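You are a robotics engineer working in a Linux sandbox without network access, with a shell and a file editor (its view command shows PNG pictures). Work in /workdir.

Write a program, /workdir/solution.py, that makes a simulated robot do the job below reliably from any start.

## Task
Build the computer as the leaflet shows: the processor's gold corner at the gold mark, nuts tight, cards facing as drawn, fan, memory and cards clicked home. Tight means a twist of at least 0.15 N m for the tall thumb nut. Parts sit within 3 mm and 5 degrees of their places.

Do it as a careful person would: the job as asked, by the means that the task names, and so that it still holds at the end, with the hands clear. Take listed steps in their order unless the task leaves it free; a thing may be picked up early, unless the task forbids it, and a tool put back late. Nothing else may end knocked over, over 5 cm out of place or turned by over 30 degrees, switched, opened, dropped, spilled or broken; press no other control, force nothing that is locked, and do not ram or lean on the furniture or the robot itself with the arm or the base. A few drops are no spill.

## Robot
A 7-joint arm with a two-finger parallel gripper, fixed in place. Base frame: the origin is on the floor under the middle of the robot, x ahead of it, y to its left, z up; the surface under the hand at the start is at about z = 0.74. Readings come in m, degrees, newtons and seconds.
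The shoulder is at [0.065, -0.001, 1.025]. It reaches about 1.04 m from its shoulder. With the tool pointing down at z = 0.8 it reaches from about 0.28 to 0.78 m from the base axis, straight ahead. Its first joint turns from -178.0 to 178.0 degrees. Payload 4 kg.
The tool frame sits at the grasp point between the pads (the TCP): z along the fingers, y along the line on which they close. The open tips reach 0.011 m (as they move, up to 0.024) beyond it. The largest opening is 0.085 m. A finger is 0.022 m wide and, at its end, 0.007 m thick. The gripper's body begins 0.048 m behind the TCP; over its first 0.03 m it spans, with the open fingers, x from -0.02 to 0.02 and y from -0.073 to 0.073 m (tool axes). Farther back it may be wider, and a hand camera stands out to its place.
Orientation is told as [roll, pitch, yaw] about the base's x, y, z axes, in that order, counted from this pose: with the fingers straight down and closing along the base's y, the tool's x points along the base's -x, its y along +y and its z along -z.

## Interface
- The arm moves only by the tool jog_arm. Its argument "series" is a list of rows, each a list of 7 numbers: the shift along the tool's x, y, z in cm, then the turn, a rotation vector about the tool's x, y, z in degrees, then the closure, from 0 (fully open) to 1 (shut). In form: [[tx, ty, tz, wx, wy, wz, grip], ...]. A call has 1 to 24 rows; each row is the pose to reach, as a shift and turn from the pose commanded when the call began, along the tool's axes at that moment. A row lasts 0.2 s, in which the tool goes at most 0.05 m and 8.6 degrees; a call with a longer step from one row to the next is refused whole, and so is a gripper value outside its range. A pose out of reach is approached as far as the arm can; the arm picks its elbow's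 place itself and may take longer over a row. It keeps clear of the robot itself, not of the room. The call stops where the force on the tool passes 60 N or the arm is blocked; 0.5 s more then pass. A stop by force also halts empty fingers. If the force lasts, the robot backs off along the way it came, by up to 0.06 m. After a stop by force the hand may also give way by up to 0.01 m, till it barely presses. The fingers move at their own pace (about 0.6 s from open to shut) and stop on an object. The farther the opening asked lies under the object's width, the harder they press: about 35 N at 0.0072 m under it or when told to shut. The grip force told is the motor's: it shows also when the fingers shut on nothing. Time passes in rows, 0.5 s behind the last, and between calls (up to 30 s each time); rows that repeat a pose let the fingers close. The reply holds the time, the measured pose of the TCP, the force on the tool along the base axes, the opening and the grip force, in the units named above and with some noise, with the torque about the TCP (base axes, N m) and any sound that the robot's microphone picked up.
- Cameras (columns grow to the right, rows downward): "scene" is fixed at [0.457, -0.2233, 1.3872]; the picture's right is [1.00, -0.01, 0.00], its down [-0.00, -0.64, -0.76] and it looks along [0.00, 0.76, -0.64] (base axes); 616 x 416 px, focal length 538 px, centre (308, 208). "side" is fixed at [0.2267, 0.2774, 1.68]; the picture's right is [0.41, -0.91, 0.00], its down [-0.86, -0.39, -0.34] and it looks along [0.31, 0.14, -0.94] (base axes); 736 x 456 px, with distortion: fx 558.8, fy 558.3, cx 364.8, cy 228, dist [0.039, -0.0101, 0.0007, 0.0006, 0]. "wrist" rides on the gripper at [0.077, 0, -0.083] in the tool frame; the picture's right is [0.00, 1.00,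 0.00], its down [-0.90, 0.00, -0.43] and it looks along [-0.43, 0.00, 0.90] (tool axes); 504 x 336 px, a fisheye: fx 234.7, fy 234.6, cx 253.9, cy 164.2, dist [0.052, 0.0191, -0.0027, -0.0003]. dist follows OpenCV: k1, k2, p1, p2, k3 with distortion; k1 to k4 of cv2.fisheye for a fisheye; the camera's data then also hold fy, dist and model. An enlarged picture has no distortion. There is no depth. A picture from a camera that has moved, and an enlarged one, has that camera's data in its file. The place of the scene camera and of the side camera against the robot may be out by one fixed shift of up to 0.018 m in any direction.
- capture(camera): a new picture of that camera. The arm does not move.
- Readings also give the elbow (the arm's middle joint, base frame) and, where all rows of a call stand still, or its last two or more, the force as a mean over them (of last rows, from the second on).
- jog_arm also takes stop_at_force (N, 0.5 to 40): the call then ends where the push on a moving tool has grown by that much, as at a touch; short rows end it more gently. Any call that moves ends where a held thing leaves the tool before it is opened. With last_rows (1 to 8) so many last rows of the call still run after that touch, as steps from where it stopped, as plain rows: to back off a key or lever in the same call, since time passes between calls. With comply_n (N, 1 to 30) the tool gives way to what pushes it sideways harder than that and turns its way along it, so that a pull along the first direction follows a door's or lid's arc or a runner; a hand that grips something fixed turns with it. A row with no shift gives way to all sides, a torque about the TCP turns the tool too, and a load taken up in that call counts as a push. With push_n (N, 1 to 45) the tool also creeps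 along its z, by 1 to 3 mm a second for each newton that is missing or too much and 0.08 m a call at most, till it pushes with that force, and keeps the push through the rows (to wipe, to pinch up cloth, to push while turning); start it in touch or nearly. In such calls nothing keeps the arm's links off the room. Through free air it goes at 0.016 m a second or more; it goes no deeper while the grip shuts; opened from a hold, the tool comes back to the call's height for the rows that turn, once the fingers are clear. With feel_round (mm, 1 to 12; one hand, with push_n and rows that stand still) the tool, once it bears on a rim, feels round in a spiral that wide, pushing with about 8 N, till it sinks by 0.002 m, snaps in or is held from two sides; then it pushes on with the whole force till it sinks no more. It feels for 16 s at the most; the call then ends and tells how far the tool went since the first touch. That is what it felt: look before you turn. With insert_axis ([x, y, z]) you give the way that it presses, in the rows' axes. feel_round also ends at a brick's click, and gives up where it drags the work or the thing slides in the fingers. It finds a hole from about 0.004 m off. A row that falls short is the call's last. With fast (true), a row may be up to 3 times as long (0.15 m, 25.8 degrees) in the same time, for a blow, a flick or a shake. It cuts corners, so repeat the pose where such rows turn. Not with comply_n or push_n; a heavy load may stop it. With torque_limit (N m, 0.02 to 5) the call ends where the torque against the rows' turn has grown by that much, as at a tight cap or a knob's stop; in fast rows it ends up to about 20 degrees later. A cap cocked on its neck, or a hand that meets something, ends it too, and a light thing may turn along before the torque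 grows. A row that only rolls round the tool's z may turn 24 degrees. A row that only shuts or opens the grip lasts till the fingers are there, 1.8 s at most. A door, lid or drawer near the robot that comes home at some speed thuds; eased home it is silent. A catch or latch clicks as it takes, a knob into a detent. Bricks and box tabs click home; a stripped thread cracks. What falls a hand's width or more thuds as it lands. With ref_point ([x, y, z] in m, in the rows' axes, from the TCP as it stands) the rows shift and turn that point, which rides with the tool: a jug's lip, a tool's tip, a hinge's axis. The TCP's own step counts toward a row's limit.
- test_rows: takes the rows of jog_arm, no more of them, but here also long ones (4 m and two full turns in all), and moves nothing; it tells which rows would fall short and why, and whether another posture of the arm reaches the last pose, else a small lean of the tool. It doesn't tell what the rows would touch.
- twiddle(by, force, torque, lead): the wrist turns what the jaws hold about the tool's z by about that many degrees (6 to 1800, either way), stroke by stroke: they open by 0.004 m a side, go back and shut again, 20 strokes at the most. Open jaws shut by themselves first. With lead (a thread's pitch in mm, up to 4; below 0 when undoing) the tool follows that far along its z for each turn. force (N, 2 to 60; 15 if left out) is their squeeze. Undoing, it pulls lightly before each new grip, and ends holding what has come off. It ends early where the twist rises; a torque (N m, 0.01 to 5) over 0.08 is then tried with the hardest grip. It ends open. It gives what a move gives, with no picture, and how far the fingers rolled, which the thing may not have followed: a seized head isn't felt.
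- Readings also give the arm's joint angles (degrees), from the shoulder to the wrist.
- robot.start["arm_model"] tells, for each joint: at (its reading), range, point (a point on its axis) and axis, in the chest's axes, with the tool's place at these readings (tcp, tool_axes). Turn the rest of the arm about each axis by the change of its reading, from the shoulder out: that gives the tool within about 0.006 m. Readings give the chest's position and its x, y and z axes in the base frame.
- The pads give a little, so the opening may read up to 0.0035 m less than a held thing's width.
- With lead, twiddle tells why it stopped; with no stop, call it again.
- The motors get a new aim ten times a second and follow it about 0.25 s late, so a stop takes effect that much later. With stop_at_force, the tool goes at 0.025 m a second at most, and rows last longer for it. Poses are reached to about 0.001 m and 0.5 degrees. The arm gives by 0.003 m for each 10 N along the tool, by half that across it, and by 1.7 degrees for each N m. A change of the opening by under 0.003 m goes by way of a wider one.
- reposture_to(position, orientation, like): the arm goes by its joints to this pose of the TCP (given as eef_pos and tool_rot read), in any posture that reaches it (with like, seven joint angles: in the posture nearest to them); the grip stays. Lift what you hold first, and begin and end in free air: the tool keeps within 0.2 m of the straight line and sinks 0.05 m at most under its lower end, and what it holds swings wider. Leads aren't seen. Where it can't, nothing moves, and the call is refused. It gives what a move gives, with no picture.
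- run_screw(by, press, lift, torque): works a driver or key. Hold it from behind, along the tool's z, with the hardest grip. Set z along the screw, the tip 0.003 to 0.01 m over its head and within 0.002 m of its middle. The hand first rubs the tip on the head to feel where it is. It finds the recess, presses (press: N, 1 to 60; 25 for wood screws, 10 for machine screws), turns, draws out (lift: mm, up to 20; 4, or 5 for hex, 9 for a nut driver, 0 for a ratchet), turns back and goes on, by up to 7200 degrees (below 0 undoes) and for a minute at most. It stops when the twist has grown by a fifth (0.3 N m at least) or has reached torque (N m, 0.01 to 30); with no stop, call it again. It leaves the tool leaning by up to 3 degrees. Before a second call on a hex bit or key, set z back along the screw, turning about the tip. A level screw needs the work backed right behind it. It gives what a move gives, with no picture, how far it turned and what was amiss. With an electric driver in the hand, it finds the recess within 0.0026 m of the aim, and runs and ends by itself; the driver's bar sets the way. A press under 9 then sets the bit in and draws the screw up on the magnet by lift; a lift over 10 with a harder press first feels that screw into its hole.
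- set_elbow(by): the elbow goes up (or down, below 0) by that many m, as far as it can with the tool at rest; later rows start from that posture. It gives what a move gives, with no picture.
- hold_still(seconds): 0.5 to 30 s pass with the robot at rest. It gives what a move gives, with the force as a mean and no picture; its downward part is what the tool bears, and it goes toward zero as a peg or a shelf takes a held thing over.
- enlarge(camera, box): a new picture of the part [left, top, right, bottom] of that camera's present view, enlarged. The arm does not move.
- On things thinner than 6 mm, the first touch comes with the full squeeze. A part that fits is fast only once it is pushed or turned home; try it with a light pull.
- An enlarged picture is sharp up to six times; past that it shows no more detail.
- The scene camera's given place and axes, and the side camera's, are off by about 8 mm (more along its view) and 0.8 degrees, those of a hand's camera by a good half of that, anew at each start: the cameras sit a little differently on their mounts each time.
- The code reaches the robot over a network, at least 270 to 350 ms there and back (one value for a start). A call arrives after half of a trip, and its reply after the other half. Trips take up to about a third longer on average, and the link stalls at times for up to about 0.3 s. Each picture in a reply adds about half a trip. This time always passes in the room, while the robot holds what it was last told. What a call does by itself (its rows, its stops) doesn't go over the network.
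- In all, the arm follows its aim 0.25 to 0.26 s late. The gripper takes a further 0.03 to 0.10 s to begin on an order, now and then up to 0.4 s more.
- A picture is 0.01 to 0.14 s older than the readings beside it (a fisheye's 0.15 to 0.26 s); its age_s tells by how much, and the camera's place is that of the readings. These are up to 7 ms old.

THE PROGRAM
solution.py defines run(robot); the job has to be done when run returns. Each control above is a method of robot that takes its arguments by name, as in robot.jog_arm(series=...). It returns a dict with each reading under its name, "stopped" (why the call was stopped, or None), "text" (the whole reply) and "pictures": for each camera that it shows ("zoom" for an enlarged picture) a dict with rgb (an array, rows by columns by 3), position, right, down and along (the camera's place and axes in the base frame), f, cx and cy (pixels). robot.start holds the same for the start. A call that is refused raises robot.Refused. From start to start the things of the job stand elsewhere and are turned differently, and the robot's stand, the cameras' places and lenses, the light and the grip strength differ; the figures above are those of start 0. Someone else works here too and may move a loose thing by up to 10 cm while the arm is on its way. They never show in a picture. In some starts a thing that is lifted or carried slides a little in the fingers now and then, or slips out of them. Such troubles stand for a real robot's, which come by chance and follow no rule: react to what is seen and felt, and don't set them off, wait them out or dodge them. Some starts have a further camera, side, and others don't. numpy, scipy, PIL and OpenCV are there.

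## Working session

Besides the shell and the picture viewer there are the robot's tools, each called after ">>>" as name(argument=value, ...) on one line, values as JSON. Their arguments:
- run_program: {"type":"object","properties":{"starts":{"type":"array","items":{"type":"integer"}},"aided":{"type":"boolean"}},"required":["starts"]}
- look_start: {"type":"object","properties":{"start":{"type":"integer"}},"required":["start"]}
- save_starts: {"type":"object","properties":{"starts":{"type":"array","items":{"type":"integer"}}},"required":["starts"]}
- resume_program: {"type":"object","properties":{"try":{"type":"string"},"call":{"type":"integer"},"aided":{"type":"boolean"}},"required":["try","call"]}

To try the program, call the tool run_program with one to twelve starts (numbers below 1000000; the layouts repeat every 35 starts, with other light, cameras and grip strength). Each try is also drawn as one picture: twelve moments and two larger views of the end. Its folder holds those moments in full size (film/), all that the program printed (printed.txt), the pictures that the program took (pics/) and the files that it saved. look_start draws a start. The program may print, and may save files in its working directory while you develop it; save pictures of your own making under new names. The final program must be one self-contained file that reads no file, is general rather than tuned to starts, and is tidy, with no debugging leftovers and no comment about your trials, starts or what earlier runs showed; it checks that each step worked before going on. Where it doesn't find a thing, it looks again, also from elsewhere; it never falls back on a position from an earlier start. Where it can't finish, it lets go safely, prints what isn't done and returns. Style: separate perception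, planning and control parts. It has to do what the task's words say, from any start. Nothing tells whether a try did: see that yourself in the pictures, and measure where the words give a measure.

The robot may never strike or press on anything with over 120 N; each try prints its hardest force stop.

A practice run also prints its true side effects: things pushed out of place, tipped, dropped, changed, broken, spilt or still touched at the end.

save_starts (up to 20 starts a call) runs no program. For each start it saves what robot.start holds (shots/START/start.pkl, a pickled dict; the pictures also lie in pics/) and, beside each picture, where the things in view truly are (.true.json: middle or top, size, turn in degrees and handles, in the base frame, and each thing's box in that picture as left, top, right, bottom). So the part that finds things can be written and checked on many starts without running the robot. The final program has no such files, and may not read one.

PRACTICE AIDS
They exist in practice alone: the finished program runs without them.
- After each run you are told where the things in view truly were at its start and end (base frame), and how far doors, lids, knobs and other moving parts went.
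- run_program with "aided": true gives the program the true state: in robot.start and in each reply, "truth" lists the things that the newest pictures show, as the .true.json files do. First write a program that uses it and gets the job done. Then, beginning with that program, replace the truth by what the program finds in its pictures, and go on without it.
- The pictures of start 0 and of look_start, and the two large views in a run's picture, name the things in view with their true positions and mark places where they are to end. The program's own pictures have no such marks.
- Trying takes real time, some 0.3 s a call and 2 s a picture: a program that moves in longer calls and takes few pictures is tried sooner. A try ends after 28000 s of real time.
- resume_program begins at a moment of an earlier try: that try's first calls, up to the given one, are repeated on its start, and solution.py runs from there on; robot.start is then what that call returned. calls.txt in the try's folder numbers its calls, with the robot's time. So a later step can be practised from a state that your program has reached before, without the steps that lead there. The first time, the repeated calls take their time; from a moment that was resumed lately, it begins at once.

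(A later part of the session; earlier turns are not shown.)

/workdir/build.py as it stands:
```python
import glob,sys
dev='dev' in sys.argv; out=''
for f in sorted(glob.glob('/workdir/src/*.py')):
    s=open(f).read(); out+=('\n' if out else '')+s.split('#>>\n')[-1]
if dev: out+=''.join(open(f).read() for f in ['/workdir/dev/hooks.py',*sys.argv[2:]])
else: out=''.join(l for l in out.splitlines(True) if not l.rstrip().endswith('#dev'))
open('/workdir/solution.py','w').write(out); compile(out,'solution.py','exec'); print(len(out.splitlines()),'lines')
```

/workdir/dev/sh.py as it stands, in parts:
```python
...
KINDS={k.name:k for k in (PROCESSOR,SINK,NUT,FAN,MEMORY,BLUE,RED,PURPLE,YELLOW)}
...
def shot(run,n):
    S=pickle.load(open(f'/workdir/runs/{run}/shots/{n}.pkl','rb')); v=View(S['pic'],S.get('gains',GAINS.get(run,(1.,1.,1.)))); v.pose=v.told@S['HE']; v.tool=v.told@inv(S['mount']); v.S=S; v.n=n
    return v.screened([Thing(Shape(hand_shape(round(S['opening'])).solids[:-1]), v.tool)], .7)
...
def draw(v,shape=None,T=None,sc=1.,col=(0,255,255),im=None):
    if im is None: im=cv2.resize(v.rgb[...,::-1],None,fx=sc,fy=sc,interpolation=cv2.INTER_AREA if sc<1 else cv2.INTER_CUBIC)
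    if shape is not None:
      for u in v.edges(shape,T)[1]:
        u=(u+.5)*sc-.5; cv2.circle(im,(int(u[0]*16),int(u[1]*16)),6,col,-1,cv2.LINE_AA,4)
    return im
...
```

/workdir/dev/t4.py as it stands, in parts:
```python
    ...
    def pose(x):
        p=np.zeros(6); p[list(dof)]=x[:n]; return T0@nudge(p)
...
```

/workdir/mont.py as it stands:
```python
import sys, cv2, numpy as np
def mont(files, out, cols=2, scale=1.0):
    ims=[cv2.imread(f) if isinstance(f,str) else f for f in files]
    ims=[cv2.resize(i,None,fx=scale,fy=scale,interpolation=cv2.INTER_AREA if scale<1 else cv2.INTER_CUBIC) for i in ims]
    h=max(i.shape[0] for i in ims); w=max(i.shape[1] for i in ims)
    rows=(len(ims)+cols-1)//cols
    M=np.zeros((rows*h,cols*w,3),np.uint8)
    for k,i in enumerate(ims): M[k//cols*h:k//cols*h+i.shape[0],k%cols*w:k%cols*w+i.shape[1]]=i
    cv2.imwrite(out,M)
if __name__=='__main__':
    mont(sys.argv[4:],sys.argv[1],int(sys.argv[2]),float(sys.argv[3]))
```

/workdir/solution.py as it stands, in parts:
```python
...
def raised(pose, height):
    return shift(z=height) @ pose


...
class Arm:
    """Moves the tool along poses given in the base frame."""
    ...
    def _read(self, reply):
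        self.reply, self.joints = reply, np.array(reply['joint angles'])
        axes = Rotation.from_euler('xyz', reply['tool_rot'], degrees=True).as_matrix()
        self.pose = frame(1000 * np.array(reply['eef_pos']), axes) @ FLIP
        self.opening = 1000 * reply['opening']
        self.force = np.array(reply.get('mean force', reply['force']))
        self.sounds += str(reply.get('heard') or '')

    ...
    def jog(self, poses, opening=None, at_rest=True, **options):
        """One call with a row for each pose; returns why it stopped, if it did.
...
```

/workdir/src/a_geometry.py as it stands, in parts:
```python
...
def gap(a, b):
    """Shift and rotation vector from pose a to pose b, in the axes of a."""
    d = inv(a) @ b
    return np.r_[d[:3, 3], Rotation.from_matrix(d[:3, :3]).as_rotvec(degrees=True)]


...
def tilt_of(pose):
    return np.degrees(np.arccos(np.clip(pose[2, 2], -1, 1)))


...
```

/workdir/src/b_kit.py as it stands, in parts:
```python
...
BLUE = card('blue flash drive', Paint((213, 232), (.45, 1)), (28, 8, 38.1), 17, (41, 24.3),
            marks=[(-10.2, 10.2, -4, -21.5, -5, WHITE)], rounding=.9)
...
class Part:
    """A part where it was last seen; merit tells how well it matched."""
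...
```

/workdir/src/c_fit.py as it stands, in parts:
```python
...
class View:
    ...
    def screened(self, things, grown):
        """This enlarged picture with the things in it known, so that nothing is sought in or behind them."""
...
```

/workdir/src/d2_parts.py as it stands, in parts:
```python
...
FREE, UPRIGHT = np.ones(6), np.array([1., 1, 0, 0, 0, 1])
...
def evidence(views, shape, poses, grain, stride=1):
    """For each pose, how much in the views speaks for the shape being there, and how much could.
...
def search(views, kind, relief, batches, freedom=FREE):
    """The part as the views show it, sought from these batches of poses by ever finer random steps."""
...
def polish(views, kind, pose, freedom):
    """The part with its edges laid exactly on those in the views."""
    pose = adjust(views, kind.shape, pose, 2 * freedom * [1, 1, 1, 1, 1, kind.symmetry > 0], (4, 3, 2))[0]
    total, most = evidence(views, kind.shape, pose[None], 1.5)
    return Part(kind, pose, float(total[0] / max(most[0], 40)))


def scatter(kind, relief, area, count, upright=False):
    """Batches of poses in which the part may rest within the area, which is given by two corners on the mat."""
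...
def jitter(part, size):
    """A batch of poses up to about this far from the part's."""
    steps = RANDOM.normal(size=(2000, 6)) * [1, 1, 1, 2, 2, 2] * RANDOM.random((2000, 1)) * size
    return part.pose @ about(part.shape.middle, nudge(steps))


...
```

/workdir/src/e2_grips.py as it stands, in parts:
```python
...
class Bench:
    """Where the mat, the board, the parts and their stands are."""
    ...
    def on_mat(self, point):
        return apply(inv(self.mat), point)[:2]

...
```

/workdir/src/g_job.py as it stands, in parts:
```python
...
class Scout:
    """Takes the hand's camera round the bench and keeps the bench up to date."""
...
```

View /workdir/v/a.png

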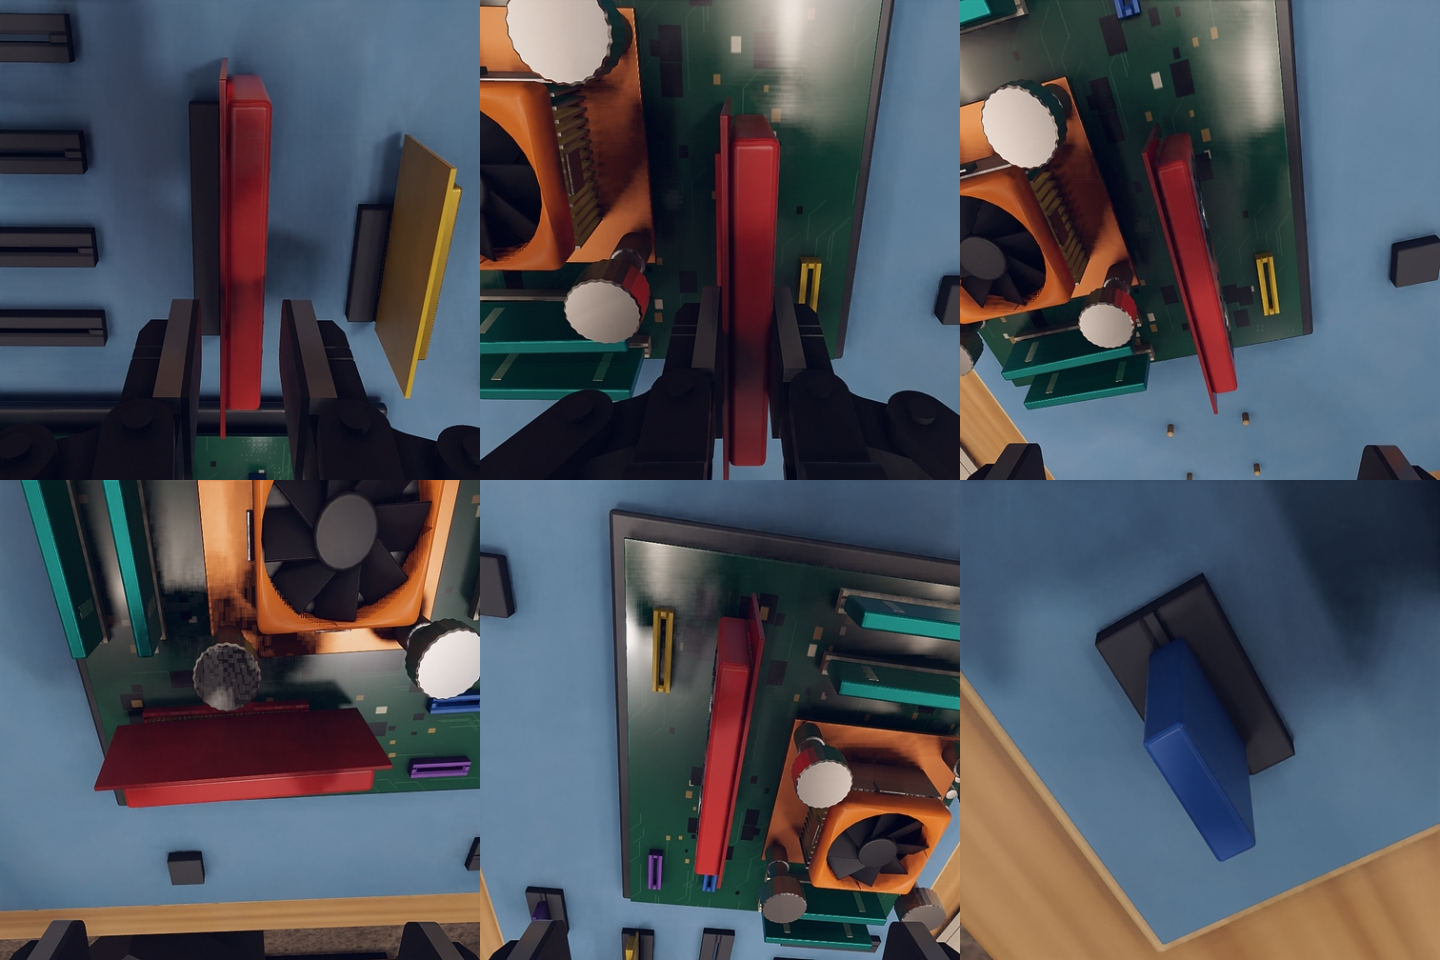

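```bash
cd /workdir/dev; cat t35.py | head -40; cat > t61.py <<'EOF'
from sh import *
run='034_start201'
I=[519,521,523]
V=[shot(run,n) for n in I]; S=V[0].S
b=Bench(S['mat']); b.board=S['board']
b.parts=[Part(KINDS[k],p,m,s) for k,p,s,m in S['parts']]; b.stands=[Part(KINDS[k],p) for k,p in S['stands']]
sc=Scout.__new__(Scout); sc.bench=b
views=sc.screened(V)
guess=[s for s in b.stands if s.kind is BLUE][0]
print('guess polished',polish(views,BLUE,guess.pose,UPRIGHT).merit, polish(views,BLUE,guess.pose,FREE).merit)
area,ground=b.on_mat(guess.middle)+[[-20],[20]],b.ground()
res=[]
for i in range(8):
    part=search(views,BLUE,ground,[*scatter(BLUE,ground,area,10000),jitter(guess,6),[guess.pose]])
    print(round(part.merit,2),gap(guess.pose,part.pose),evidence(views,BLUE.shape,part.pose[None],.8),evidence(views,BLUE.shape,part.pose[None],1.5)); res.append(part)
p=polish(views,BLUE,guess.pose,UPRIGHT); print(gap(guess.pose,p.pose),evidence(views,BLUE.shape,p.pose[None],.8),evidence(views,BLUE.shape,p.pose[None],1.5))
worst=max(res,key=lambda p:tilt_of(p.pose))
cv2.imwrite('/workdir/v/a.png',np.vstack([np.hstack([cv2.resize(draw(v,BLUE.shape,T),(480,480)) for v in views]) for T in (worst.pose,p.pose)]))
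EOF
python t61.py; grep -c "heard snap; snap\|heard snap, snap" ../runs/03*/log.txt | grep -v ":0" | head; cat ../runs/03[0-4]*/log.txt | grep heard | sed 's/.*heard//' | sort | uniq -c
```

```text
from sh import *
def bench_of(S):
    b=Bench(S['mat']); b.board=S['board']; b.parts=[Part(KINDS[k],P,m,s) for k,P,s,m in S['parts']]; b.stands=[Part(KINDS[k],P) for k,P in S['stands']]; return b
def scout_of(b):
    s=Scout.__new__(Scout); s.bench=b; return s
def last3(run,n): return [shot(run,i) for i in [i for i in ids(run) if i<=n][-3:]]
def show(views,shape,pose,sc=.8):
    out=[]
    for v in views:
        im=draw(v,shape,pose,sc); out.append(im)
    return out
if __name__=='__main__':
    ims=[]
    vs=last3('026_start1',52); b=bench_of(vs[0].S); st=min((s for s in b.stands if s.kind is MEMORY),key=lambda s:norm(b.on_mat(s.middle)))
    vs=scout_of(b).screened(vs); ims+=show(vs,MEMORY.shape,st.pose)
    for v in vs: print(evidence([v],MEMORY.shape,st.pose[None],1.5))
    ims+=[cv2.resize(cv2.cvtColor((255*v.painted(MEMORY.shape.solids[0].paint)).astype('u1'),cv2.COLOR_GRAY2BGR),None,fx=.8,fy=.8) for v in vs]
    vs=last3('026_start3',88); b=bench_of(vs[0].S); p=[p for p in b.parts if p.kind is PROCESSOR][0]; b.parts.remove(p)
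    vs=scout_of(b).screened(vs); ims+=show(vs,PROCESSOR.shape,p.pose)
    mont(ims,'/workdir/v/a.png',3,1)
guess polished 0.7253661207862881 0.7423951320185159
0.67 [ 0.4 -0.2 -1.3  2.9  5.3 -0.6] (array([263.5]), array([464.])) (array([310.2]), array([462.5]))
0.66 [ 0.5 -0.3 -1.4  3.3  5.9 -0.6] (array([265.5]), array([475.7])) (array([310.7]), array([472.3]))
0.66 [ 0.6 -0.2 -1.2  2.9  5.7 -0.6] (array([262.]), array([470.2])) (array([309.1]), array([468.1]))
0.74 [ 0.1 -0.4 -0.9  1.3 -0.6  0.7] (array([257.1]), array([387.8])) (array([296.5]), array([399.9]))
0.61 [ 0.9  0.1 -0.4  2.   6.  -1.3] (array([252.2]), array([496.8])) (array([299.3]), array([488.4]))
0.66 [ 0.6 -0.1 -1.1  2.7  5.8 -0.7] (array([262.2]), array([473.8])) (array([308.4]), array([470.]))
0.69 [ 0.4 -0.2 -1.3  2.3  4.5 -0.6] (array([263.2]), array([448.2])) (array([307.6]), array([446.5]))
0.75 [ 0.1 -0.4 -0.9  0.8 -0.4  0.8] (array([255.6]), array([382.2])) (array([296.]), array([396.4]))
[ 0.3  0.1 -0.  -0.   0.   0.2] (array([233.6]), array([379.5])) (array([289.1]), array([398.6]))
      6  pop
    229  snap
```

View /workdir/v/a.png

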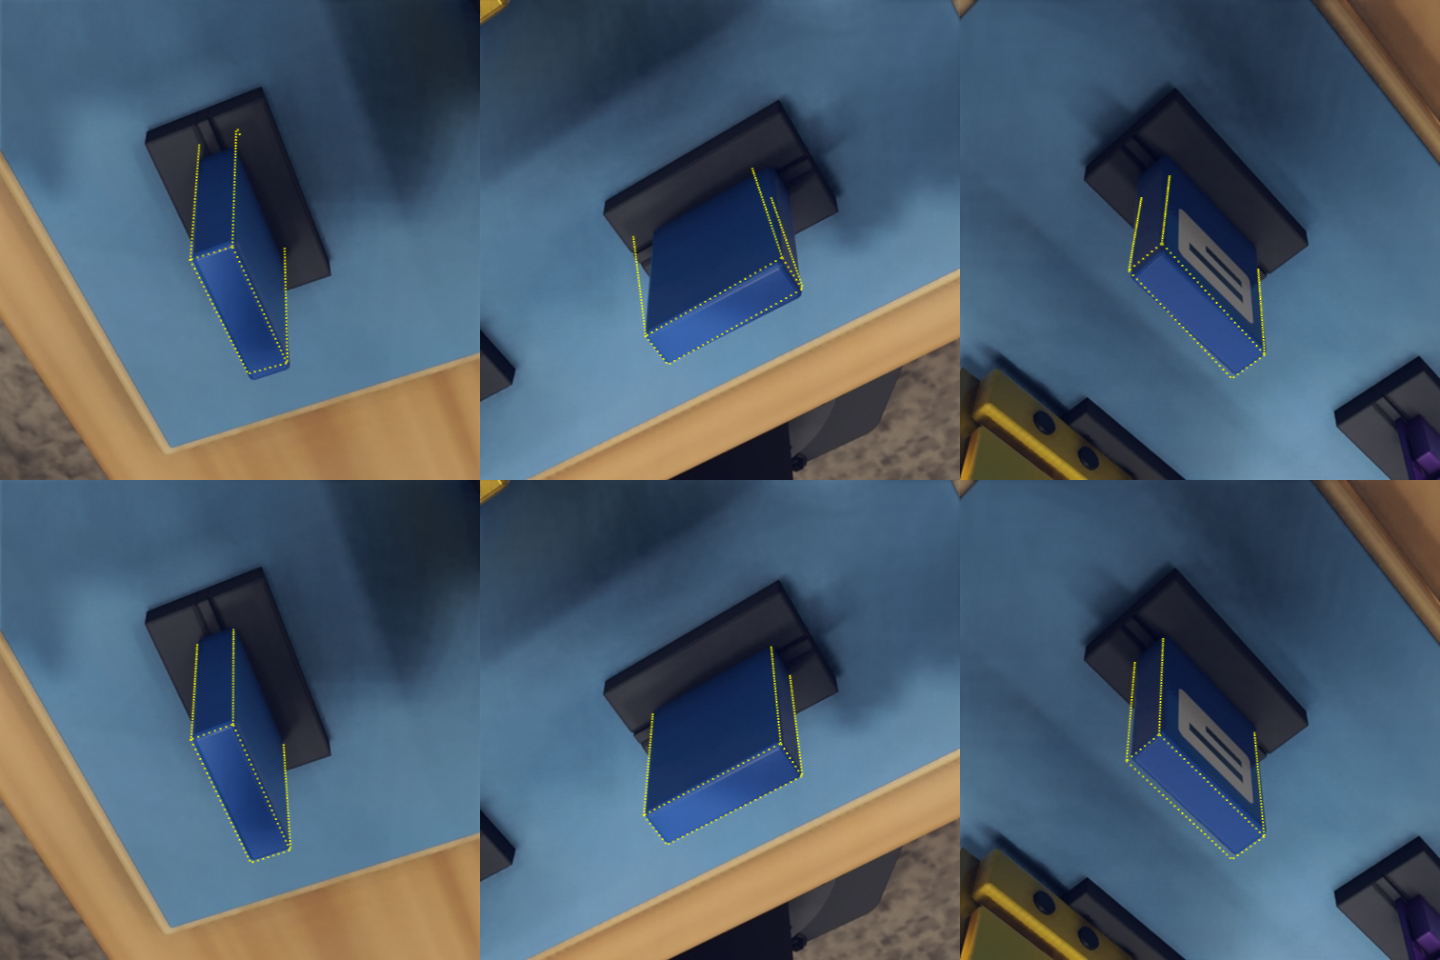

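```bash
cd /workdir; ls exp/old; cat exp/push.py exp/mix.py; grep -l "heard pop" runs/03*/log.txt; grep -B4 -A2 "heard pop" runs/034*/log.txt runs/031*/log.txt | cut -c1-200 | head -40; grep -n "settle(" dev/t*.py src/*.py
```

```text
flat.py
jam.py
scan.py
shallow.py

WATCH['go on'] = True
def choose(steps): return steps[7:11]
def truth(hand, tag):
    r = hand.scout.robot.capture(camera='wrist'); g = WATCH['goal']
    T = [t for t in r['truth'] if 'memory' in t['name']]
    if not T: return note('  TRUE', tag, None)
    t = min(T, key=lambda t: norm(1000 * np.array(t['centre']) - g))
    note('  TRUE', tag, 1000 * np.array(t['centre']) - g, 'tilt', t['tilt'], t['size'])
def deliver(self, transfer):
    arm = self.arm
    if not transfer.goal.is_seat: return _deliver(self, transfer)
    k = WATCH['k'] = WATCH.get('k', -1) + 1
    self.take(transfer); self.bring(); arm.sounds = ''
    WATCH['goal'] = apply(transfer.goal.pose, MEMORY.shape.middle)
    self.tap((0, 0), max(9.5, self.height() - 5.5))
    truth(self, 'tapped')
    F = (20, 14, 8, 33)[(k + START) % 4]
    arm.press(F); note('force', F, 'height', self.height()); truth(self, 'pressed')
    self.let_go(); truth(self, 'released')
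    part = self.bench.parts[-1]
    part.pose, part.seated = transfer.goal.pose, True
    if 'snap' not in arm.sounds:
        top = apply(part.pose, part.kind.foot * [1, 1, 0])
        tip = [-11 * np.clip(arm.aim[2, 0] / .07, -1, 1), 0, tip_depth(0)]
        on_top = shift(*top - apply(arm.aim, tip)) @ arm.aim
        arm.move(raised(arm.aim, on_top[2, 3] + 14 - arm.aim[2, 3]), step=4)
        arm.move(raised(on_top, 14), opening=0, step=4); arm.grip(0); truth(self, 'over')
        arm.follow([raised(on_top, -3)], step=.5, stop_at_force=3.5)
        note('touch', gap(on_top, arm.pose))
        arm.press(36); note('after', gap(on_top, arm.pose), arm.opening); truth(self, 'thumbed')
    self.rise()
_deliver, Hand.deliver = Hand.deliver, deliver

WATCH['go on'] = True
LIMIT = 1100
PLAN = {143: (0, 1, 6, 11, 12, 13, 14), 156: (14, 13, 12, 11, 7, 8), 163: (7, 8, 9, 10, 11, 13), 173: (0, 1, 2), 
        174: (11, 12, 13), 175: (11, 12, 13), 176: (11, 12, 13), 177: (11, 13, 14),
        178: (0, 1, 2), 179: (0, 1, 3), 180: (0, 1, 6, 7, 8), 181: (0, 1, 7, 12, 14)}
def choose(steps): return [steps[i] for i in PLAN[START]]
DROPS = {174: {RED: (None, 9)}, 175: {RED: (None, 16), YELLOW: (None, 12)}, 176: {RED: (None, 25), BLUE: (None, 20)}, 177: {RED: (None, 12), PURPLE: (None, 14)},
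         178: {NUT: ((-53, 20), 45)}, 179: {NUT: ((53, 30), 40), PROCESSOR: ((-20, -10), 35)}, 180: {FAN: ((-60, 10), 60), MEMORY: ((-55, 30), 45)}, 181: {BLUE: ((55, 20), 60), SINK: ((-20, -20), 45)}}
def practice(hand):
    arm, kind = hand.arm, hand.load.part.kind
    if START in (143, 156) and kind is not MEMORY: hand.squeeze = 8 if kind is FAN else 11
    if kind in DROPS.get(START, {}):
        xy, h = DROPS[START].pop(kind)
        if xy is None: hand.lift(arm.aim[2, 3] + h)
        else:
            low = apply(hand.carried, kind.shape.corners)[:, 2].min(); mid = apply(hand.carried, kind.shape.middle)
            to = apply(hand.bench.board, [*xy, h]); hand.travel(arm.reach.leaned(arm.reach.tidy(shift(*(to - mid)[:2], to[2] - low) @ arm.aim)))
        note('PRACTICE DROP', kind.name); hand.let_go(); hand.bench.parts[-1].merit = 0.; arm.grip(WIDEST if xy is None else hand.width + 20)
        raise Setback('practice drop')
runs/030_start156/log.txt
runs/031_start185/log.txt
runs/034_start194/log.txt
runs/034_start203/log.txt
runs/034_start204/log.txt
runs/034_start194/log.txt-[261 1392s] tap [0 0] [-0.7 -0.2  1.6  0.1  0.1 -0. ] [-0.8 -1.2  0.6]
runs/034_start194/log.txt-[262 1396s]   heard snap
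runs/034_start194/log.txt-[262 1396s] pressed [-1.5 -2.  22.4]
runs/034_start194/log.txt-[263 1398s]   ease [5.3 4.9 9.6]
runs/034_start194/log.txt:[264 1399s]   heard pop
runs/034_start194/log.txt-[264 1399s]   ease [1.2 2.4 7. ]
runs/034_start194/log.txt-[265 1401s]   ease [1.2 3.  2.4]
--
runs/034_start203/log.txt-[304 1325s] board [ 0.3 -0.2  0. ] 0.98
runs/034_start203/log.txt-[306 1331s] tap [0 0] [ 0.5 -0.3  2.2 -0.3  0.1  0. ] [-0.8  0.  -0.3]
runs/034_start203/log.txt-[307 1336s]   heard snap
runs/034_start203/log.txt-[307 1336s] pressed [-2.1 -2.1 22. ]
runs/034_start203/log.txt:[308 1337s]   heard pop
runs/034_start203/log.txt-[308 1337s]   ease [ 3.8  4.1 10.7]
runs/034_start203/log.txt-[309 1338s]   ease [2.7 2.6 4.6]
--
runs/034_start204/log.txt-[354 1700s]   heard snap
runs/034_start204/log.txt-[354 1700s] tap [0 0] [ 0.7  0.2  0.1  0.1 -0.1  0.2] [-0.8  1.5 -2.6]
runs/034_start204/log.txt-[355 1704s] pressed [-2.3 -1.1 22.5]
runs/034_start204/log.txt-[356 1706s]   ease [4.5 3.  9.2]
runs/034_start204/log.txt:[357 1708s]   heard pop
runs/034_start204/log.txt-[357 1708s]   ease [2.8 2.1 3.6]
runs/034_start204/log.txt-[358 1709s]   ease [2.2 1.7 1.4]
--
runs/031_start185/log.txt-[288 1401s]   heard snap
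runs/031_start185/log.txt-[288 1401s] tap [0 0] [ 0.1  0.8  0.2 -0.   0.2  0.1] [-0.2  0.3 -1.3]
runs/031_start185/log.txt-[289 1405s] pressed [-2.1 -1.2 22.3]
runs/031_start185/log.txt-[290 1407s]   ease [3.1 3.9 9.8]
runs/031_start185/log.txt:[291 1408s]   heard pop
runs/031_start185/log.txt-[291 1408s]   ease [2.3 3.1 6. ]
runs/031_start185/log.txt-[292 1410s]   ease [1.5 1.6 3.1]
src/d2_parts.py:178:def settle(views, part, level):
src/g_job.py:98:        part = settle(views, part, bench.level)
```

```bash
cd /workdir; awk '/== yellow/{p=1} /== purple/{p=0} p' runs/034_start198/log.txt | grep -v "  ease" | cut -c1-150 | head -70; cat runs/034*/log.txt | grep -E "measure" | awk '{print}' | python -c "
import sys,re
for l in sys.stdin:
    m=re.search(r'measure (.*?) ([\d.]+) \[(.*)\] ([\d.]+) ([-\d.]+)',l)
    if m and 2.5<float(m[4])<20: print(l.strip())
"
```

```text
[490 1832s] == yellow sound card
[496 1845s] measure yellow sound card 0.69 [-0.4 -0.  -0.4] 0.04 1.10
[496 1845s] plan 0 lean 0.00 0.00 to [-50.4 -72.3] 0.00 area 312.00
[499 1852s] hover [ 0.3 -0.   0. ] 0.98 0.81
[501 1858s] grip [-0.3  0.  -0.1 -0.1 -0.2  0.1] [-0.4  0.1 -0.1 -0.1 -0.1  0.1] 5.50 19.70 [0.  0.1 0.3]
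[505 1866s]   stopped jog_arm stopped in row 1: the held thing left the tool; the commanded pose is now the measured one
[505 1866s] SETBACK the part slipped out of the fingers
[513 1883s] board [ 0.1  0.3 -0.1] 0.95
[519 1894s] seek yellow sound card [-13.1 -91.4] 0.78 143.21
[525 1908s] measure yellow sound card 0.82 [-0.1 -0.1  0.3] 143.35 -4.44
[531 1922s] spots [array([-229.1, -124.9]), array([-184.5, -124.9]), array([-154.8,  -95.8])]
[531 1922s] plan 1 lean 33.35 20.00 to [-184.5 -147.4] 90.00 area 36.50
[534 1933s] hover [ 0.1  0.  -0.3] 0.99 0.85
[536 1940s] grip [ 0.4  0.1 -0.8  0.  -0.4  0.2] [ 0.3  0.3 -1.   0.1 -0.4  0.3] 80.00 21.10 [-0.2  0.   0.2]
[542 1958s] tap [0 0] [-0.3  0.3 -0.5  0.1 -0.1  0.1] [-0.1 -0.1  0.9]
[551 1977s] measure yellow sound card 0.80 [-0.8  0.3  0.2] 95.02 -18.48
[551 1977s] plan 2 lean 40.27 50.00 to [169.9 -23.3] 90.00 area 9.00
[554 1990s] hover [ 0.2 -0.   0.3] 0.95 0.76
[556 1995s] grip [-0.5  1.  -0.3  0.1  0.3  0. ] [-0.6  1.  -0.4  0.1  0.2 -0. ] 44.80 21.00 [ 0.  -0.1 -0.1]
[562 2012s] tap [0 0] [-4.6  0.7 -1.1 -0.2  0.   0. ] [-0.9 -0.4 -0.4]
[565 2018s] tap [1.4 0. ] [-5.5 -0.5  0.5  0.4 -0.   0. ] [ 0.4 -0.1  0.3]
[568 2026s] tap [0.7 1.2] [-1.4  0.4  1.3 -0.1  0.1 -0.1] [ 0.3 -0.5  1.2]
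[577 2048s] measure yellow sound card 0.47 [-6.5 -1.1 -0.3] 91.39 18.64
[577 2048s] plan 0 lean 56.70 35.00 to [-50.4 -71.9] 0.00 area 5.50
[581 2058s] hover [-0.   0.1  0.1] 0.81 0.33
[583 2064s] grip [-0.5  0.2 -0.4 -0.3 -0.1  0.2] [-0.5  0.3 -0.2 -0.2 -0.1  0.1] 7.50 20.70 [0.1 0.1 0.1]
[589 2079s] board [ 0.  -0.3  0. ] 1.00
[591 2085s] tap [0 0] [-0.4 -0.9  4.7 -0.4 -0.3 -0.3] [ 0.1 -1.1 -0.8]
[592 2089s] pressed [-3.9  0.4 21.6]
[601 2112s] tap [2.5 0. ] [ 2.1 -0.2 -5.8 -0.2  0.1 -0.2] [-0.4  1.  -0.2]
[602 2116s] pressed [-3.4  0.8 23.7]
[610 2136s] tap [-2.5  0. ] [-3.1 -0.1 -5.2 -0.2 -0.3 -0.2] [-0.1  0.  -0.1]
[611 2140s] pressed [-3.4  0.3 23.2]
[619 2160s] tap [0 2] [-1.1  1.8 -4.9 -0.3 -0.2 -0. ] [-1.2  0.5  0.2]
[620 2165s] pressed [-2.6  0.1 23.4]
[628 2185s] tap [ 0 -2] [ 0.1 -2.  -5.  -0.1  0.  -0.2] [-0.2  0.8 -0.7]
[629 2190s] pressed [-2.1  0.2 23.3]
[637 2211s] tap [5 0] [ 4.8 -0.5 -4.5  0.1  0.1  0. ] [ 0.2  0.6 -0.9]
[638 2215s] pressed [-3.1  1.7 23. ]
[646 2236s] tap [-5  0] [-4.3  0.2 -5.4  0.1  0.  -0.1] [-1.2 -0.4 -0.7]
[647 2240s] pressed [-1.5 -1.3 23.2]
[653 2253s] SETBACK the yellow sound card does not go into its place
[660 2275s] tap [0 0] [ 0.9 -0.8 -0.1  0.1  0.1 -0.2] [1.  0.6 0.5]
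[669 2294s] board [0.3 0.2 0. ] 0.98
[675 2306s] measure yellow sound card 0.84 [  3.3 -10.4 -16.2] 26.83 1.73
[681 2318s] measure yellow sound card 0.86 [-0.1 -0.4 -0.9] 27.41 0.83
[681 2318s] plan 1 lean 17.41 10.00 to [177.9 -23.3] 0.00 area 79.00
[684 2327s] hover [ 0.2 -0.4  0.4] 0.87 0.86
[686 2335s] grip [ 0.4 -0.1  0.3 -0.  -0.1 -0.1] [ 0.4  0.3 -0.5 -0.1  0.  -0.1] 80.00 20.30 [-0.2 -0.2 -0. ]
[692 2351s] tap [0 0] [ 0.5  0.8 -1.1 -0.1 -0.1 -0.1] [-0.4 -0.4 -0.9]
[701 2369s] measure yellow sound card 0.73 [-0.8  0.5 -0.3] 0.10 1.23
[701 2369s] plan 0 lean 5.00 5.00 to [-50.1 -72. ] 0.00 area 276.50
[705 2381s] hover [0.1 0.1 0. ] 0.90 0.76
[707 2387s] grip [-0.5  0.   1.1  0.1  0.1  0.3] [-0.6  0.4  0.5  0.1  0.1 -0.2] 5.70 19.40 [ 0.1 -0.3  0.2]
[713 2402s] board [-1.4 -0.2  0.1] 0.97
[715 2409s] tap [0 0] [ 0.6  0.2  4.  -0.1 -0.1 -0.2] [0.6 0.4 0.3]
[716 2414s]   heard snap
[716 2414s] pressed [-1.2 -2.4 23.4]
[731 2440s] board [ 1.4 -0.3 -0.2] 0.90
[731 2440s] confirm yellow sound card [-0.2  0.1 -0.3] 0.81 0.76
[806 2598s] == yellow sound card
[812 2610s] board [-0.   0.  -0.2] 0.98
[812 2610s] confirm yellow sound card [-0.3  0.  -0.3] 0.20 0.76
[79 199s] measure heat sink 0.73 [ 0.2  0.  -0.1] 7.31 -4.28
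[81 209s] measure heat sink 0.73 [ 0.  -0.1 -0.1] 5.74 -5.27
[85 209s] measure heat sink 0.68 [ 0.2 -0.1 -0.1] 5.89 -5.33
[523 1839s] measure blue flash drive 0.66 [-0.5  1.8 -1.1] 6.57 0.37
[603 2018s] measure blue flash drive 0.81 [-0.2  0.4  0.6] 5.95 20.50
[625 2067s] measure blue flash drive 0.81 [ 0.1  0.1 -1. ] 5.32 19.88
[79 189s] measure heat sink 0.75 [ 0.4 -0.2 -0.3] 7.51 -4.80
```

```bash
cd /workdir; grep -c "heard.*pop" runs/*/log.txt | grep -v ":0"; grep -l "pop" runs/*/printed.txt; for r in 034_start194 034_start203 034_start204 031_start185 034_start195 034_start196 034_start197 034_start200; do echo "== $r"; awk '/== fan/{p=1} /== memory/{if(p) exit} p' runs/$r/log.txt | grep -E "grip|tap|heard|pressed|ease|confirm" | cut -c1-140; done; grep -A3 -B6 "heard pop" runs/030_start156/log.txt
```

```text
runs/019_start4/log.txt:1
runs/023_start108/log.txt:1
runs/023_start113/log.txt:1
runs/023_start129/log.txt:1
runs/025_start0/log.txt:1
runs/028_start151/log.txt:1
runs/030_start156/log.txt:2
runs/031_start185/log.txt:1
runs/034_start194/log.txt:1
runs/034_start203/log.txt:1
runs/034_start204/log.txt:1
== 034_start194
[254 1375s] grip [-0.4  0.9  0.5 -0.3 -0.1 -0.1] [-0.3  0.8  0.2  0.   0.2 -0. ] 50.10 23.50 [-0.2 -0.1  0. ]
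[261 1392s] tap [0 0] [-0.7 -0.2  1.6  0.1  0.1 -0. ] [-0.8 -1.2  0.6]
[262 1396s]   heard snap
[262 1396s] pressed [-1.5 -2.  22.4]
[263 1398s]   ease [5.3 4.9 9.6]
[264 1399s]   heard pop
[264 1399s]   ease [1.2 2.4 7. ]
[265 1401s]   ease [1.2 3.  2.4]
[266 1402s]   ease [0.3 2.1 2.5]
[267 1404s]   ease [ 0.2 -0.5  1.2]
[276 1422s] confirm fan [ 0.1  0.2 -0.5] 0.54 0.72
== 034_start203
[299 1316s] grip [-1.1  0.2  0.9 -0.1 -0.1 -0. ] [-1.1  0.5  0.  -0.2  0.  -0. ] 49.90 28.20 [ 0.   0.  -0.1]
[306 1331s] tap [0 0] [ 0.5 -0.3  2.2 -0.3  0.1  0. ] [-0.8  0.  -0.3]
[307 1336s]   heard snap
[307 1336s] pressed [-2.1 -2.1 22. ]
[308 1337s]   heard pop
[308 1337s]   ease [ 3.8  4.1 10.7]
[309 1338s]   ease [2.7 2.6 4.6]
[310 1340s]   ease [1.1 1.5 3.3]
[311 1341s]   ease [1.2 0.1 2.9]
[312 1343s]   ease [0.4 2.2 2.1]
[313 1344s]   ease [0.9 1.1 0.9]
[322 1362s] confirm fan [-0.3 -0.2 -0.6] 0.94 0.73
== 034_start204
[347 1683s] grip [ 0.6 -0.8  0.1  0.1 -0.1  0.2] [ 0.3 -1.1  0.   0.1 -0.1  0.2] 49.80 22.00 [0.2 0.  0.1]
[354 1700s]   heard snap
[354 1700s] tap [0 0] [ 0.7  0.2  0.1  0.1 -0.1  0.2] [-0.8  1.5 -2.6]
[355 1704s] pressed [-2.3 -1.1 22.5]
[356 1706s]   ease [4.5 3.  9.2]
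[357 1708s]   heard pop
[357 1708s]   ease [2.8 2.1 3.6]
[358 1709s]   ease [2.2 1.7 1.4]
[359 1710s]   ease [2.1 0.9 2.5]
[360 1712s]   ease [1.9 0.8 2.2]
[361 1713s]   ease [ 0.8 -1.2  1.4]
[370 1732s] confirm fan [ 0.1  0.5 -0.5] 0.44 0.72
== 031_start185
[281 1384s] grip [ 0.4  0.2 -0.1 -0.  -0.3 -0.2] [ 0.7  0.2 -0.5  0.2  0.   0.1] 49.90 21.70 [-0.4 -0.2  0.3]
[288 1401s]   heard snap
[288 1401s] tap [0 0] [ 0.1  0.8  0.2 -0.   0.2  0.1] [-0.2  0.3 -1.3]
[289 1405s] pressed [-2.1 -1.2 22.3]
[290 1407s]   ease [3.1 3.9 9.8]
[291 1408s]   heard pop
[291 1408s]   ease [2.3 3.1 6. ]
[292 1410s]   ease [1.5 1.6 3.1]
[293 1411s]   ease [1.3 0.8 2.3]
[294 1413s]   ease [ 0.7 -0.2  2.6]
[295 1414s]   ease [0.5 0.1 0.4]
[304 1433s] confirm fan [ 0.6  0.3 -0.4] 0.36 0.72
== 034_start195
[290 1295s] grip [ 0.4 -2.2  0.1  0.3 -0.  -0. ] [ 1.2 -2.1 -0.7 -0.2 -0.1 -0. ] 49.80 42.70 [-0.1 -0.2  2. ]
[297 1311s] tap [0 0] [ 0.6  0.1  1.8 -0.1 -0.1 -0.2] [ 1.7  0.7 -1. ]
[298 1316s]   heard snap
[298 1316s] pressed [-0.1 -1.8 21.9]
[299 1317s]   ease [ 2.3  3.6 12.2]
[300 1319s]   ease [2.3 1.8 5.3]
[301 1320s]   ease [1.6 1.9 2.7]
[302 1322s]   ease [0.4 2.1 2.1]
[303 1323s]   ease [ 2.4  2.7 -0.6]
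[304 1324s]   ease [0.2 2.3 1.6]
[305 1326s]   ease [-2.8 -1.1  3.2]
[306 1327s]   ease [-0.3  0.6 -1.8]
[315 1346s] confirm fan [0.1 0.  0. ] 0.31 0.72
== 034_start196
[251 1235s] grip [-0.6  0.6 -0.   0.2  0.   0.2] [-0.7  1.  -0.4  0.2  0.1 -0.1] 49.80 41.80 [-0.2  0.1 -0. ]
[258 1252s] tap [0 0] [ 0.3 -0.5  1.3 -0.  -0.2  0.1] [-0.2 -0.2 -0.1]
[259 1256s]   heard snap
[259 1256s] pressed [-1.7 -1.8 22.1]
[260 1258s]   ease [ 3.2  2.1 13.7]
[261 1259s]   ease [4.  3.2 5.9]
[262 1260s]   ease [3.7 3.1 3.3]
[263 1262s]   ease [1.5 0.4 3.6]
[264 1263s]   ease [-1.3 -1.6  3.6]
[265 1265s]   ease [ 2.4  1.  -0. ]
[266 1266s]   ease [ 1.5  0.1 -1.8]
[275 1284s] confirm fan [ 0. -0.  0.] 0.22 0.73
== 034_start197
[248 1273s] grip [-1.4  1.  -0.1 -0.2  0.1  0. ] [-0.7  0.9 -0.8 -0.2  0.2  0. ] 49.60 22.60 [ 0.1 -0.   0.2]
[255 1290s]   heard snap
[255 1290s] tap [0 0] [ 0.1 -0.6  0.2  0.   0.1 -0.3] [ 0.7  1.2 -0.9]
[256 1294s] pressed [-0.9 -1.8 22. ]
[257 1296s]   ease [ 2.8  3.  12.2]
[258 1297s]   ease [4.  5.1 3.7]
[259 1299s]   ease [-0.1 -0.   3.5]
[260 1300s]   ease [ 0.5 -0.4  2.8]
[261 1302s]   ease [1.7 0.7 1.7]
[270 1320s] confirm fan [ 0.1 -0.2 -0.7] 2.29 0.68
== 034_start200
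[263 1244s] grip [-1.3  0.   0.6 -0.   0.  -0.1] [-0.9  0.2  0.4 -0.   0.  -0.1] 49.80 41.90 [ 0.1 -0.3  0.3]
[270 1261s]   heard snap
[270 1261s] tap [0 0] [-0.2 -0.2  0.5 -0.   0.1  0. ] [ 1.1  0.  -1.7]
[271 1266s] pressed [-0.8 -2.1 22.5]
[272 1267s]   ease [3.4 4.4 9. ]
[273 1268s]   ease [2.4 2.  4.4]
[274 1270s]   ease [-0.4  1.2  2.9]
[275 1271s]   ease [-0.3  1.8  1.9]
[276 1273s]   ease [ 1.4  3.  -0.1]
[277 1274s]   ease [-0.5  0.4  0.5]
[286 1292s] confirm fan [-0.1 -0.2 -1.1] 1.56 0.73
[126 303s] SETBACK the yellow sound card does not show in its place
[133 317s] measure yellow sound card 0.84 [-0.2  0.3  0.4] 38.33 19.82
[133 317s]   true off [-0.4 -0.  -0.1] tilt 38.33 38
[133 317s] plan 1 lean 18.33 20.00 to [187.1 -84.7] 0.00 area 80.00
[136 325s] hover [0.2 0.2 0. ] 0.98 0.74
[138 332s] grip [ 1.   0.1  0.2 -0.  -0.2  0.3] [ 1.1 -0.1 -0.4  0.3  0.   0.3] 80.00 22.70 [-0.9  1.6  1.5]
[139 334s]   heard pop
[144 349s] tap [0 0] [0.  0.  3.2 0.1 0.  0.3] [-0.2 -1.6 -0.6]
[147 356s] tap [1.4 0. ] [ 1.   0.2  3.5  0.1 -0.  -0.2] [-0.1  0.1  0.6]
[150 361s] tap [0.7 1.2] [ 1.4  1.4  4.8  0.1 -0.  -0.2] [ 0.3 -0.1  0.3]
--
[297 755s] pressed [-0.9 -1.1  7.7]
[298 756s]   ease [0.5 0.5 3.8]
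[299 758s]   ease [0.6 0.6 0.4]
[304 769s] touch [ 0.5 -0.2 -3.8 -0.   0.1  0. ]
[305 774s]   heard snap
[305 774s] pressed [ 4.8  7.3 31.6]
[306 775s]   heard pop
[306 775s]   ease [0.2 0.1 0.6]
[314 790s] board [-0.2 -1.8  0.5] 0.71
[314 790s] confirm yellow sound card [ -0.5  23.3 -13.5] 91.03 0.77
```

```bash
cd /workdir; cp solution.py dev/sol_034.py; cat > exp/pull.py <<'EOF'

def run(robot):
    arm = Arm.__new__(Arm); arm.robot, arm.sounds = robot, ''
    arm._read(robot.start); arm.aim, arm.doubt, arm.closure = arm.pose, 1., 1.
    print('start', arm.force, robot.start['ft_torque'], arm.opening, robot.start['text'][-400:])
    z0 = arm.pose[2, 3]
    for k in range(12):
        arm.jog([raised(arm.aim, .7)] * 3, at_rest=False)
        print(k, round(arm.pose[2, 3] - z0, 1), arm.force, np.array(arm.reply['ft_torque']) * 1000, arm.reply.get('heard'), arm.opening)
    print(arm.reply['text'])
EOF
python build.py dev exp/pull.py
```

```text
1926 lines
```

>>> resume_program(try="034_start204", call=361)

```text
start 204: the program ran to its end; ended at 1731 s after 12 calls; force stops 0; side effects: wj pc fan is still touched; picture: runs/035_start204/film.png
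truly, at the start (base frame, m): main board middle [0.449, 0.301, 0.769], turned -45.0 degrees; processor middle [0.29, 0.248, 0.764], turned -41.0 degrees; heat sink middle [0.212, 0.347, 0.766], turned -48.0 degrees; tall thumb nut middle [0.185, 0.513, 0.761], turned 127.0 degrees; tall thumb nut middle [0.312, 0.427, 0.772], turned 49.0 degrees; tall thumb nut middle [0.33, 0.564, 0.772], turned -31.0 degrees; tall thumb nut middle [0.383, 0.485, 0.772], turned 172.0 degrees; orange fan middle [0.351, 0.182, 0.758], turned -40.0 degrees; memory module middle [0.597, 0.244, 0.767], turned -45.0 degrees; memory module middle [0.624, 0.218, 0.767], turned -45.0 degrees; memory module middle [0.65, 0.192, 0.767], turned -45.0 degrees; memory module middle [0.676, 0.166, 0.767], turned -45.0 degrees; red graphics card middle [0.567, 0.142, 0.78], turned -45.0 degrees; blue flash drive middle [0.498, 0.039, 0.773], turned -45.0 degrees; yellow sound card middle [0.519, 0.106, 0.774], turned -45.0 degrees; purple radio card middle [0.437, 0.098, 0.77], turned -45.0 degrees
truly, at the end (base frame, m): main board middle [0.449, 0.301, 0.769], turned -45.0 degrees; processor middle [0.472, 0.323, 0.774], turned -45.0 degrees; heat sink middle [0.472, 0.323, 0.793], turned -45.0 degrees; tall thumb nut middle [0.472, 0.374, 0.802], turned -130.0 degrees; tall thumb nut middle [0.421, 0.323, 0.802], turned 26.0 degrees; tall thumb nut middle [0.472, 0.272, 0.802], turned -56.0 degrees; tall thumb nut middle [0.523, 0.323, 0.802], turned 151.0 degrees; orange fan middle [0.473, 0.324, 0.821], turned -45.0 degrees; memory module middle [0.597, 0.244, 0.767], turned -45.0 degrees; memory module middle [0.624, 0.218, 0.767], turned -45.0 degrees; memory module middle [0.65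, 0.192, 0.767], turned -45.0 degrees; memory module middle [0.676, 0.166, 0.767], turned -45.0 degrees; red graphics card middle [0.567, 0.142, 0.78], turned -45.0 degrees; blue flash drive middle [0.498, 0.039, 0.773], turned -45.0 degrees; yellow sound card middle [0.519, 0.106, 0.774], turned -45.0 degrees; purple radio card middle [0.437, 0.098, 0.77], turned -45.0 degrees
start [ 0.8 -1.1  1. ] [-0.03, -0.06, 0.03] 50.0 _rot: [-0.1, -0.8, -134.9]
force: [0.0, -1.8, 1.1]
mean force: [0.83, -1.15, 1.01]
ft_torque: [-0.03, -0.06, 0.03]
opening: 0.05
gripper_force: 21.3
joint angles: [35.3, 42.6, -4.6, 86.2, 3.9, 52.2, 3.9]
elbow: [0.2959, 0.1599, 1.3351]
joints allow a turn about the tool's z of: [230.0, -210.0]
chest position: [0.0001, -0.0001, 1.0247]
chest axes: [[1.0, 0.0, 0.0], [0.0, 1.0, 0.0], [0.0, 0.0, 1.0]]
0 0.1 [ 0.5 -2.1  0.3] [-50. -30. -10.] None 50.0
1 1.0 [ 0.8 -1.1 -0.1] [-30.  10. -20.] None 50.0
2 1.0 [ 0.5  0.1 -0.1] [ 10. -10. -10.] None 50.0
3 2.0 [ 0.4  0.  -0.3] [10.  0.  0.] None 50.0
4 3.1 [ 0.2  0.  -0.2] [ 20. -10.   0.] None 50.0
5 4.0 [ 0.3 -0.3 -0.2] [-10. -20.   0.] None 50.0
6 3.9 [ 0.  -0.  -0.2] [  0. -10.  30.] None 50.0
7 4.9 [0.  0.5 0.1] [-20.   0.   0.] None 50.0
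8 6.1 [-0.1  0.  -0.2] [ 50. -10. -20.] None 50.0
9 6.6 [ 0.  -0.  -0.2] [10. 20. 10.] None 50.0
10 7.5 [-0.2  0.1 -0.2] [40. 50. 20.] None 50.0
11 8.6 [-0.2 -0.1 -0.3] [ 0. 10. 10.] None 50.0
time_s: 1731.2
eef_pos: [0.4743, 0.3245, 0.8383]
tool_rot: [-0.2, -0.8, -134.9]
force: [-0.1, -0.3, 0.5]
mean force: [-0.16, -0.09, -0.27]
ft_torque: [0.0, 0.01, 0.01]
opening: 0.05
gripper_force: 21.8
joint angles: [35.1, 42.0, -4.7, 85.4, 3.8, 53.6, 4.2]
elbow: [0.2939, 0.154, 1.3396]
joints allow a turn about the tool's z of: [220.0, -210.0]
chest position: [0.0001, -0.0001, 1.0247]
chest axes: [[1.0, 0.0, 0.0], [0.0, 1.0, 0.0], [0.0, 0.0, 1.0]]
```

```bash
cd /workdir; tail -12 solution.py | cut -c1-140; ls runs | tail -3
```

```text
    _note0(*a)
    if WATCH.get('t', 0) > LIMIT and a and a[0] in ('SETBACK', 'tap', 'seek'): raise RuntimeError('time limit')

def run(robot):
    arm = Arm.__new__(Arm); arm.robot, arm.sounds = robot, ''
    arm._read(robot.start); arm.aim, arm.doubt, arm.closure = arm.pose, 1., 1.
    print('start', arm.force, robot.start['ft_torque'], arm.opening, robot.start['text'][-400:])
    z0 = arm.pose[2, 3]
    for k in range(12):
        arm.jog([raised(arm.aim, .7)] * 3, at_rest=False)
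        print(k, round(arm.pose[2, 3] - z0, 1), arm.force, np.array(arm.reply['ft_torque']) * 1000, arm.reply.get('heard'), arm.opening)
    print(arm.reply['text'])
034_start204
034_start205
035_start204
```

>>> resume_program(try="034_start197", call=261)

```text
start 197: the program ran to its end; ended at 1320 s after 12 calls; force stops 0; side effects: wj pc fan is still touched; picture: runs/036_start197/film.png
truly, at the start (base frame, m): main board middle [0.413, 0.407, 0.769], turned -45.0 degrees; processor middle [0.254, 0.354, 0.764], turned -41.0 degrees; heat sink middle [0.177, 0.453, 0.766], turned -48.0 degrees; tall thumb nut middle [0.283, 0.558, 0.772], turned 122.0 degrees; tall thumb nut middle [0.258, 0.499, 0.772], turned -45.0 degrees; tall thumb nut middle [0.302, 0.605, 0.772], turned 87.0 degrees; tall thumb nut middle [0.358, 0.57, 0.772], turned 46.0 degrees; orange fan middle [0.316, 0.288, 0.758], turned -40.0 degrees; memory module middle [0.562, 0.35, 0.767], turned -45.0 degrees; memory module middle [0.588, 0.324, 0.767], turned -45.0 degrees; memory module middle [0.614, 0.298, 0.767], turned -45.0 degrees; memory module middle [0.641, 0.272, 0.767], turned -45.0 degrees; red graphics card middle [0.532, 0.248, 0.78], turned -45.0 degrees; blue flash drive middle [0.463, 0.145, 0.773], turned -45.0 degrees; yellow sound card middle [0.484, 0.212, 0.774], turned -45.0 degrees; purple radio card middle [0.402, 0.204, 0.77], turned -45.0 degrees
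truly, at the end (base frame, m): main board middle [0.414, 0.407, 0.769], turned -45.0 degrees; processor middle [0.436, 0.43, 0.774], turned -45.0 degrees; heat sink middle [0.437, 0.43, 0.793], turned -45.0 degrees; tall thumb nut middle [0.436, 0.378, 0.802], turned 93.0 degrees; tall thumb nut middle [0.487, 0.429, 0.802], turned -69.0 degrees; tall thumb nut middle [0.436, 0.48, 0.802], turned 67.0 degrees; tall thumb nut middle [0.386, 0.429, 0.802], turned 19.0 degrees; orange fan middle [0.436, 0.429, 0.82], turned -45.0 degrees; memory module middle [0.562, 0.35, 0.767], turned -45.0 degrees; memory module middle [0.588, 0.324, 0.767], turned -45.0 degrees; memory module middle [0.614, 0.298, 0.767], turned -45.0 degrees; memory module middle [0.64, 0.272, 0.767], turned -45.0 degrees; red graphics card middle [0.532, 0.248, 0.78], turned -45.0 degrees; blue flash drive middle [0.463, 0.145, 0.773], turned -45.0 degrees; yellow sound card middle [0.483, 0.212, 0.774], turned -45.0 degrees; purple radio card middle [0.401, 0.204, 0.77], turned -45.0 degrees
start [1.5 1.2 2.3] [0.05, -0.31, 0.0] 50.1 tool_rot: [-0.1, -0.2, -135.2]
force: [2.0, 1.4, 1.8]
mean force: [1.49, 1.21, 2.32]
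ft_torque: [0.05, -0.31, 0.0]
opening: 0.0501
gripper_force: 22.8
joint angles: [48.8, 47.3, 0.5, 75.7, -0.6, 57.2, -3.3]
elbow: [0.2703, 0.2292, 1.311]
joints allow a turn about the tool's z of: [210.0, -210.0]
chest position: [-0.0, -0.0001, 1.0248]
chest axes: [[1.0, 0.0, 0.0], [0.0, 1.0, 0.0], [0.0, 0.0, 1.0]]
0 0.0 [2.6 3.  0.4] [  10. -320.  -10.] None 50.1
1 0.0 [ 2.5  3.5 -1.3] [  70. -360.    0.] None 50.1
2 0.0 [ 2.6  3.5 -1.4] [  30. -280.  -20.] None 50.1
3 1.2 [ 3.   3.3 -0.1] [ 90. -90.  30.] pop 50.1
4 1.2 [ 2.6  3.4 -0. ] [ 70. -60.  20.] None 50.1
5 2.7 [ 2.8  2.9 -0.1] [ 10. -60.  10.] None 50.1
6 2.7 [2.  2.2 0.2] [10. 10. 20.] None 50.1
7 4.2 [-0.   0.2 -0.4] [  0. -30. -10.] None 50.1
8 4.5 [ 0.4 -0.1 -0.6] [ 10.  40. -10.] None 50.1
9 5.7 [ 0.1 -0.2 -0.2] [60.  0.  0.] None 50.1
10 6.6 [-0.1 -0.2 -0.2] [ 10. -20.   0.] None 50.1
11 7.6 [ 0.4  0.3 -0.6] [  0.  20. -10.] None 50.1
time_s: 1319.4
eef_pos: [0.4364, 0.4289, 0.8373]
tool_rot: [-0.4, -0.7, -135.2]
force: [-0.1, 0.0, 0.8]
mean force: [0.38, 0.32, -0.55]
ft_torque: [0.0, 0.02, -0.01]
opening: 0.0501
gripper_force: 22.3
joint angles: [48.5, 46.9, 0.3, 75.0, -0.8, 58.8, -3.1]
elbow: [0.2683, 0.2288, 1.3131]
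joints allow a turn about the tool's z of: [210.0, -210.0]
chest position: [-0.0, -0.0001, 1.0248]
chest axes: [[1.0, 0.0, 0.0], [0.0, 1.0, 0.0], [0.0, 0.0, 1.0]]
```

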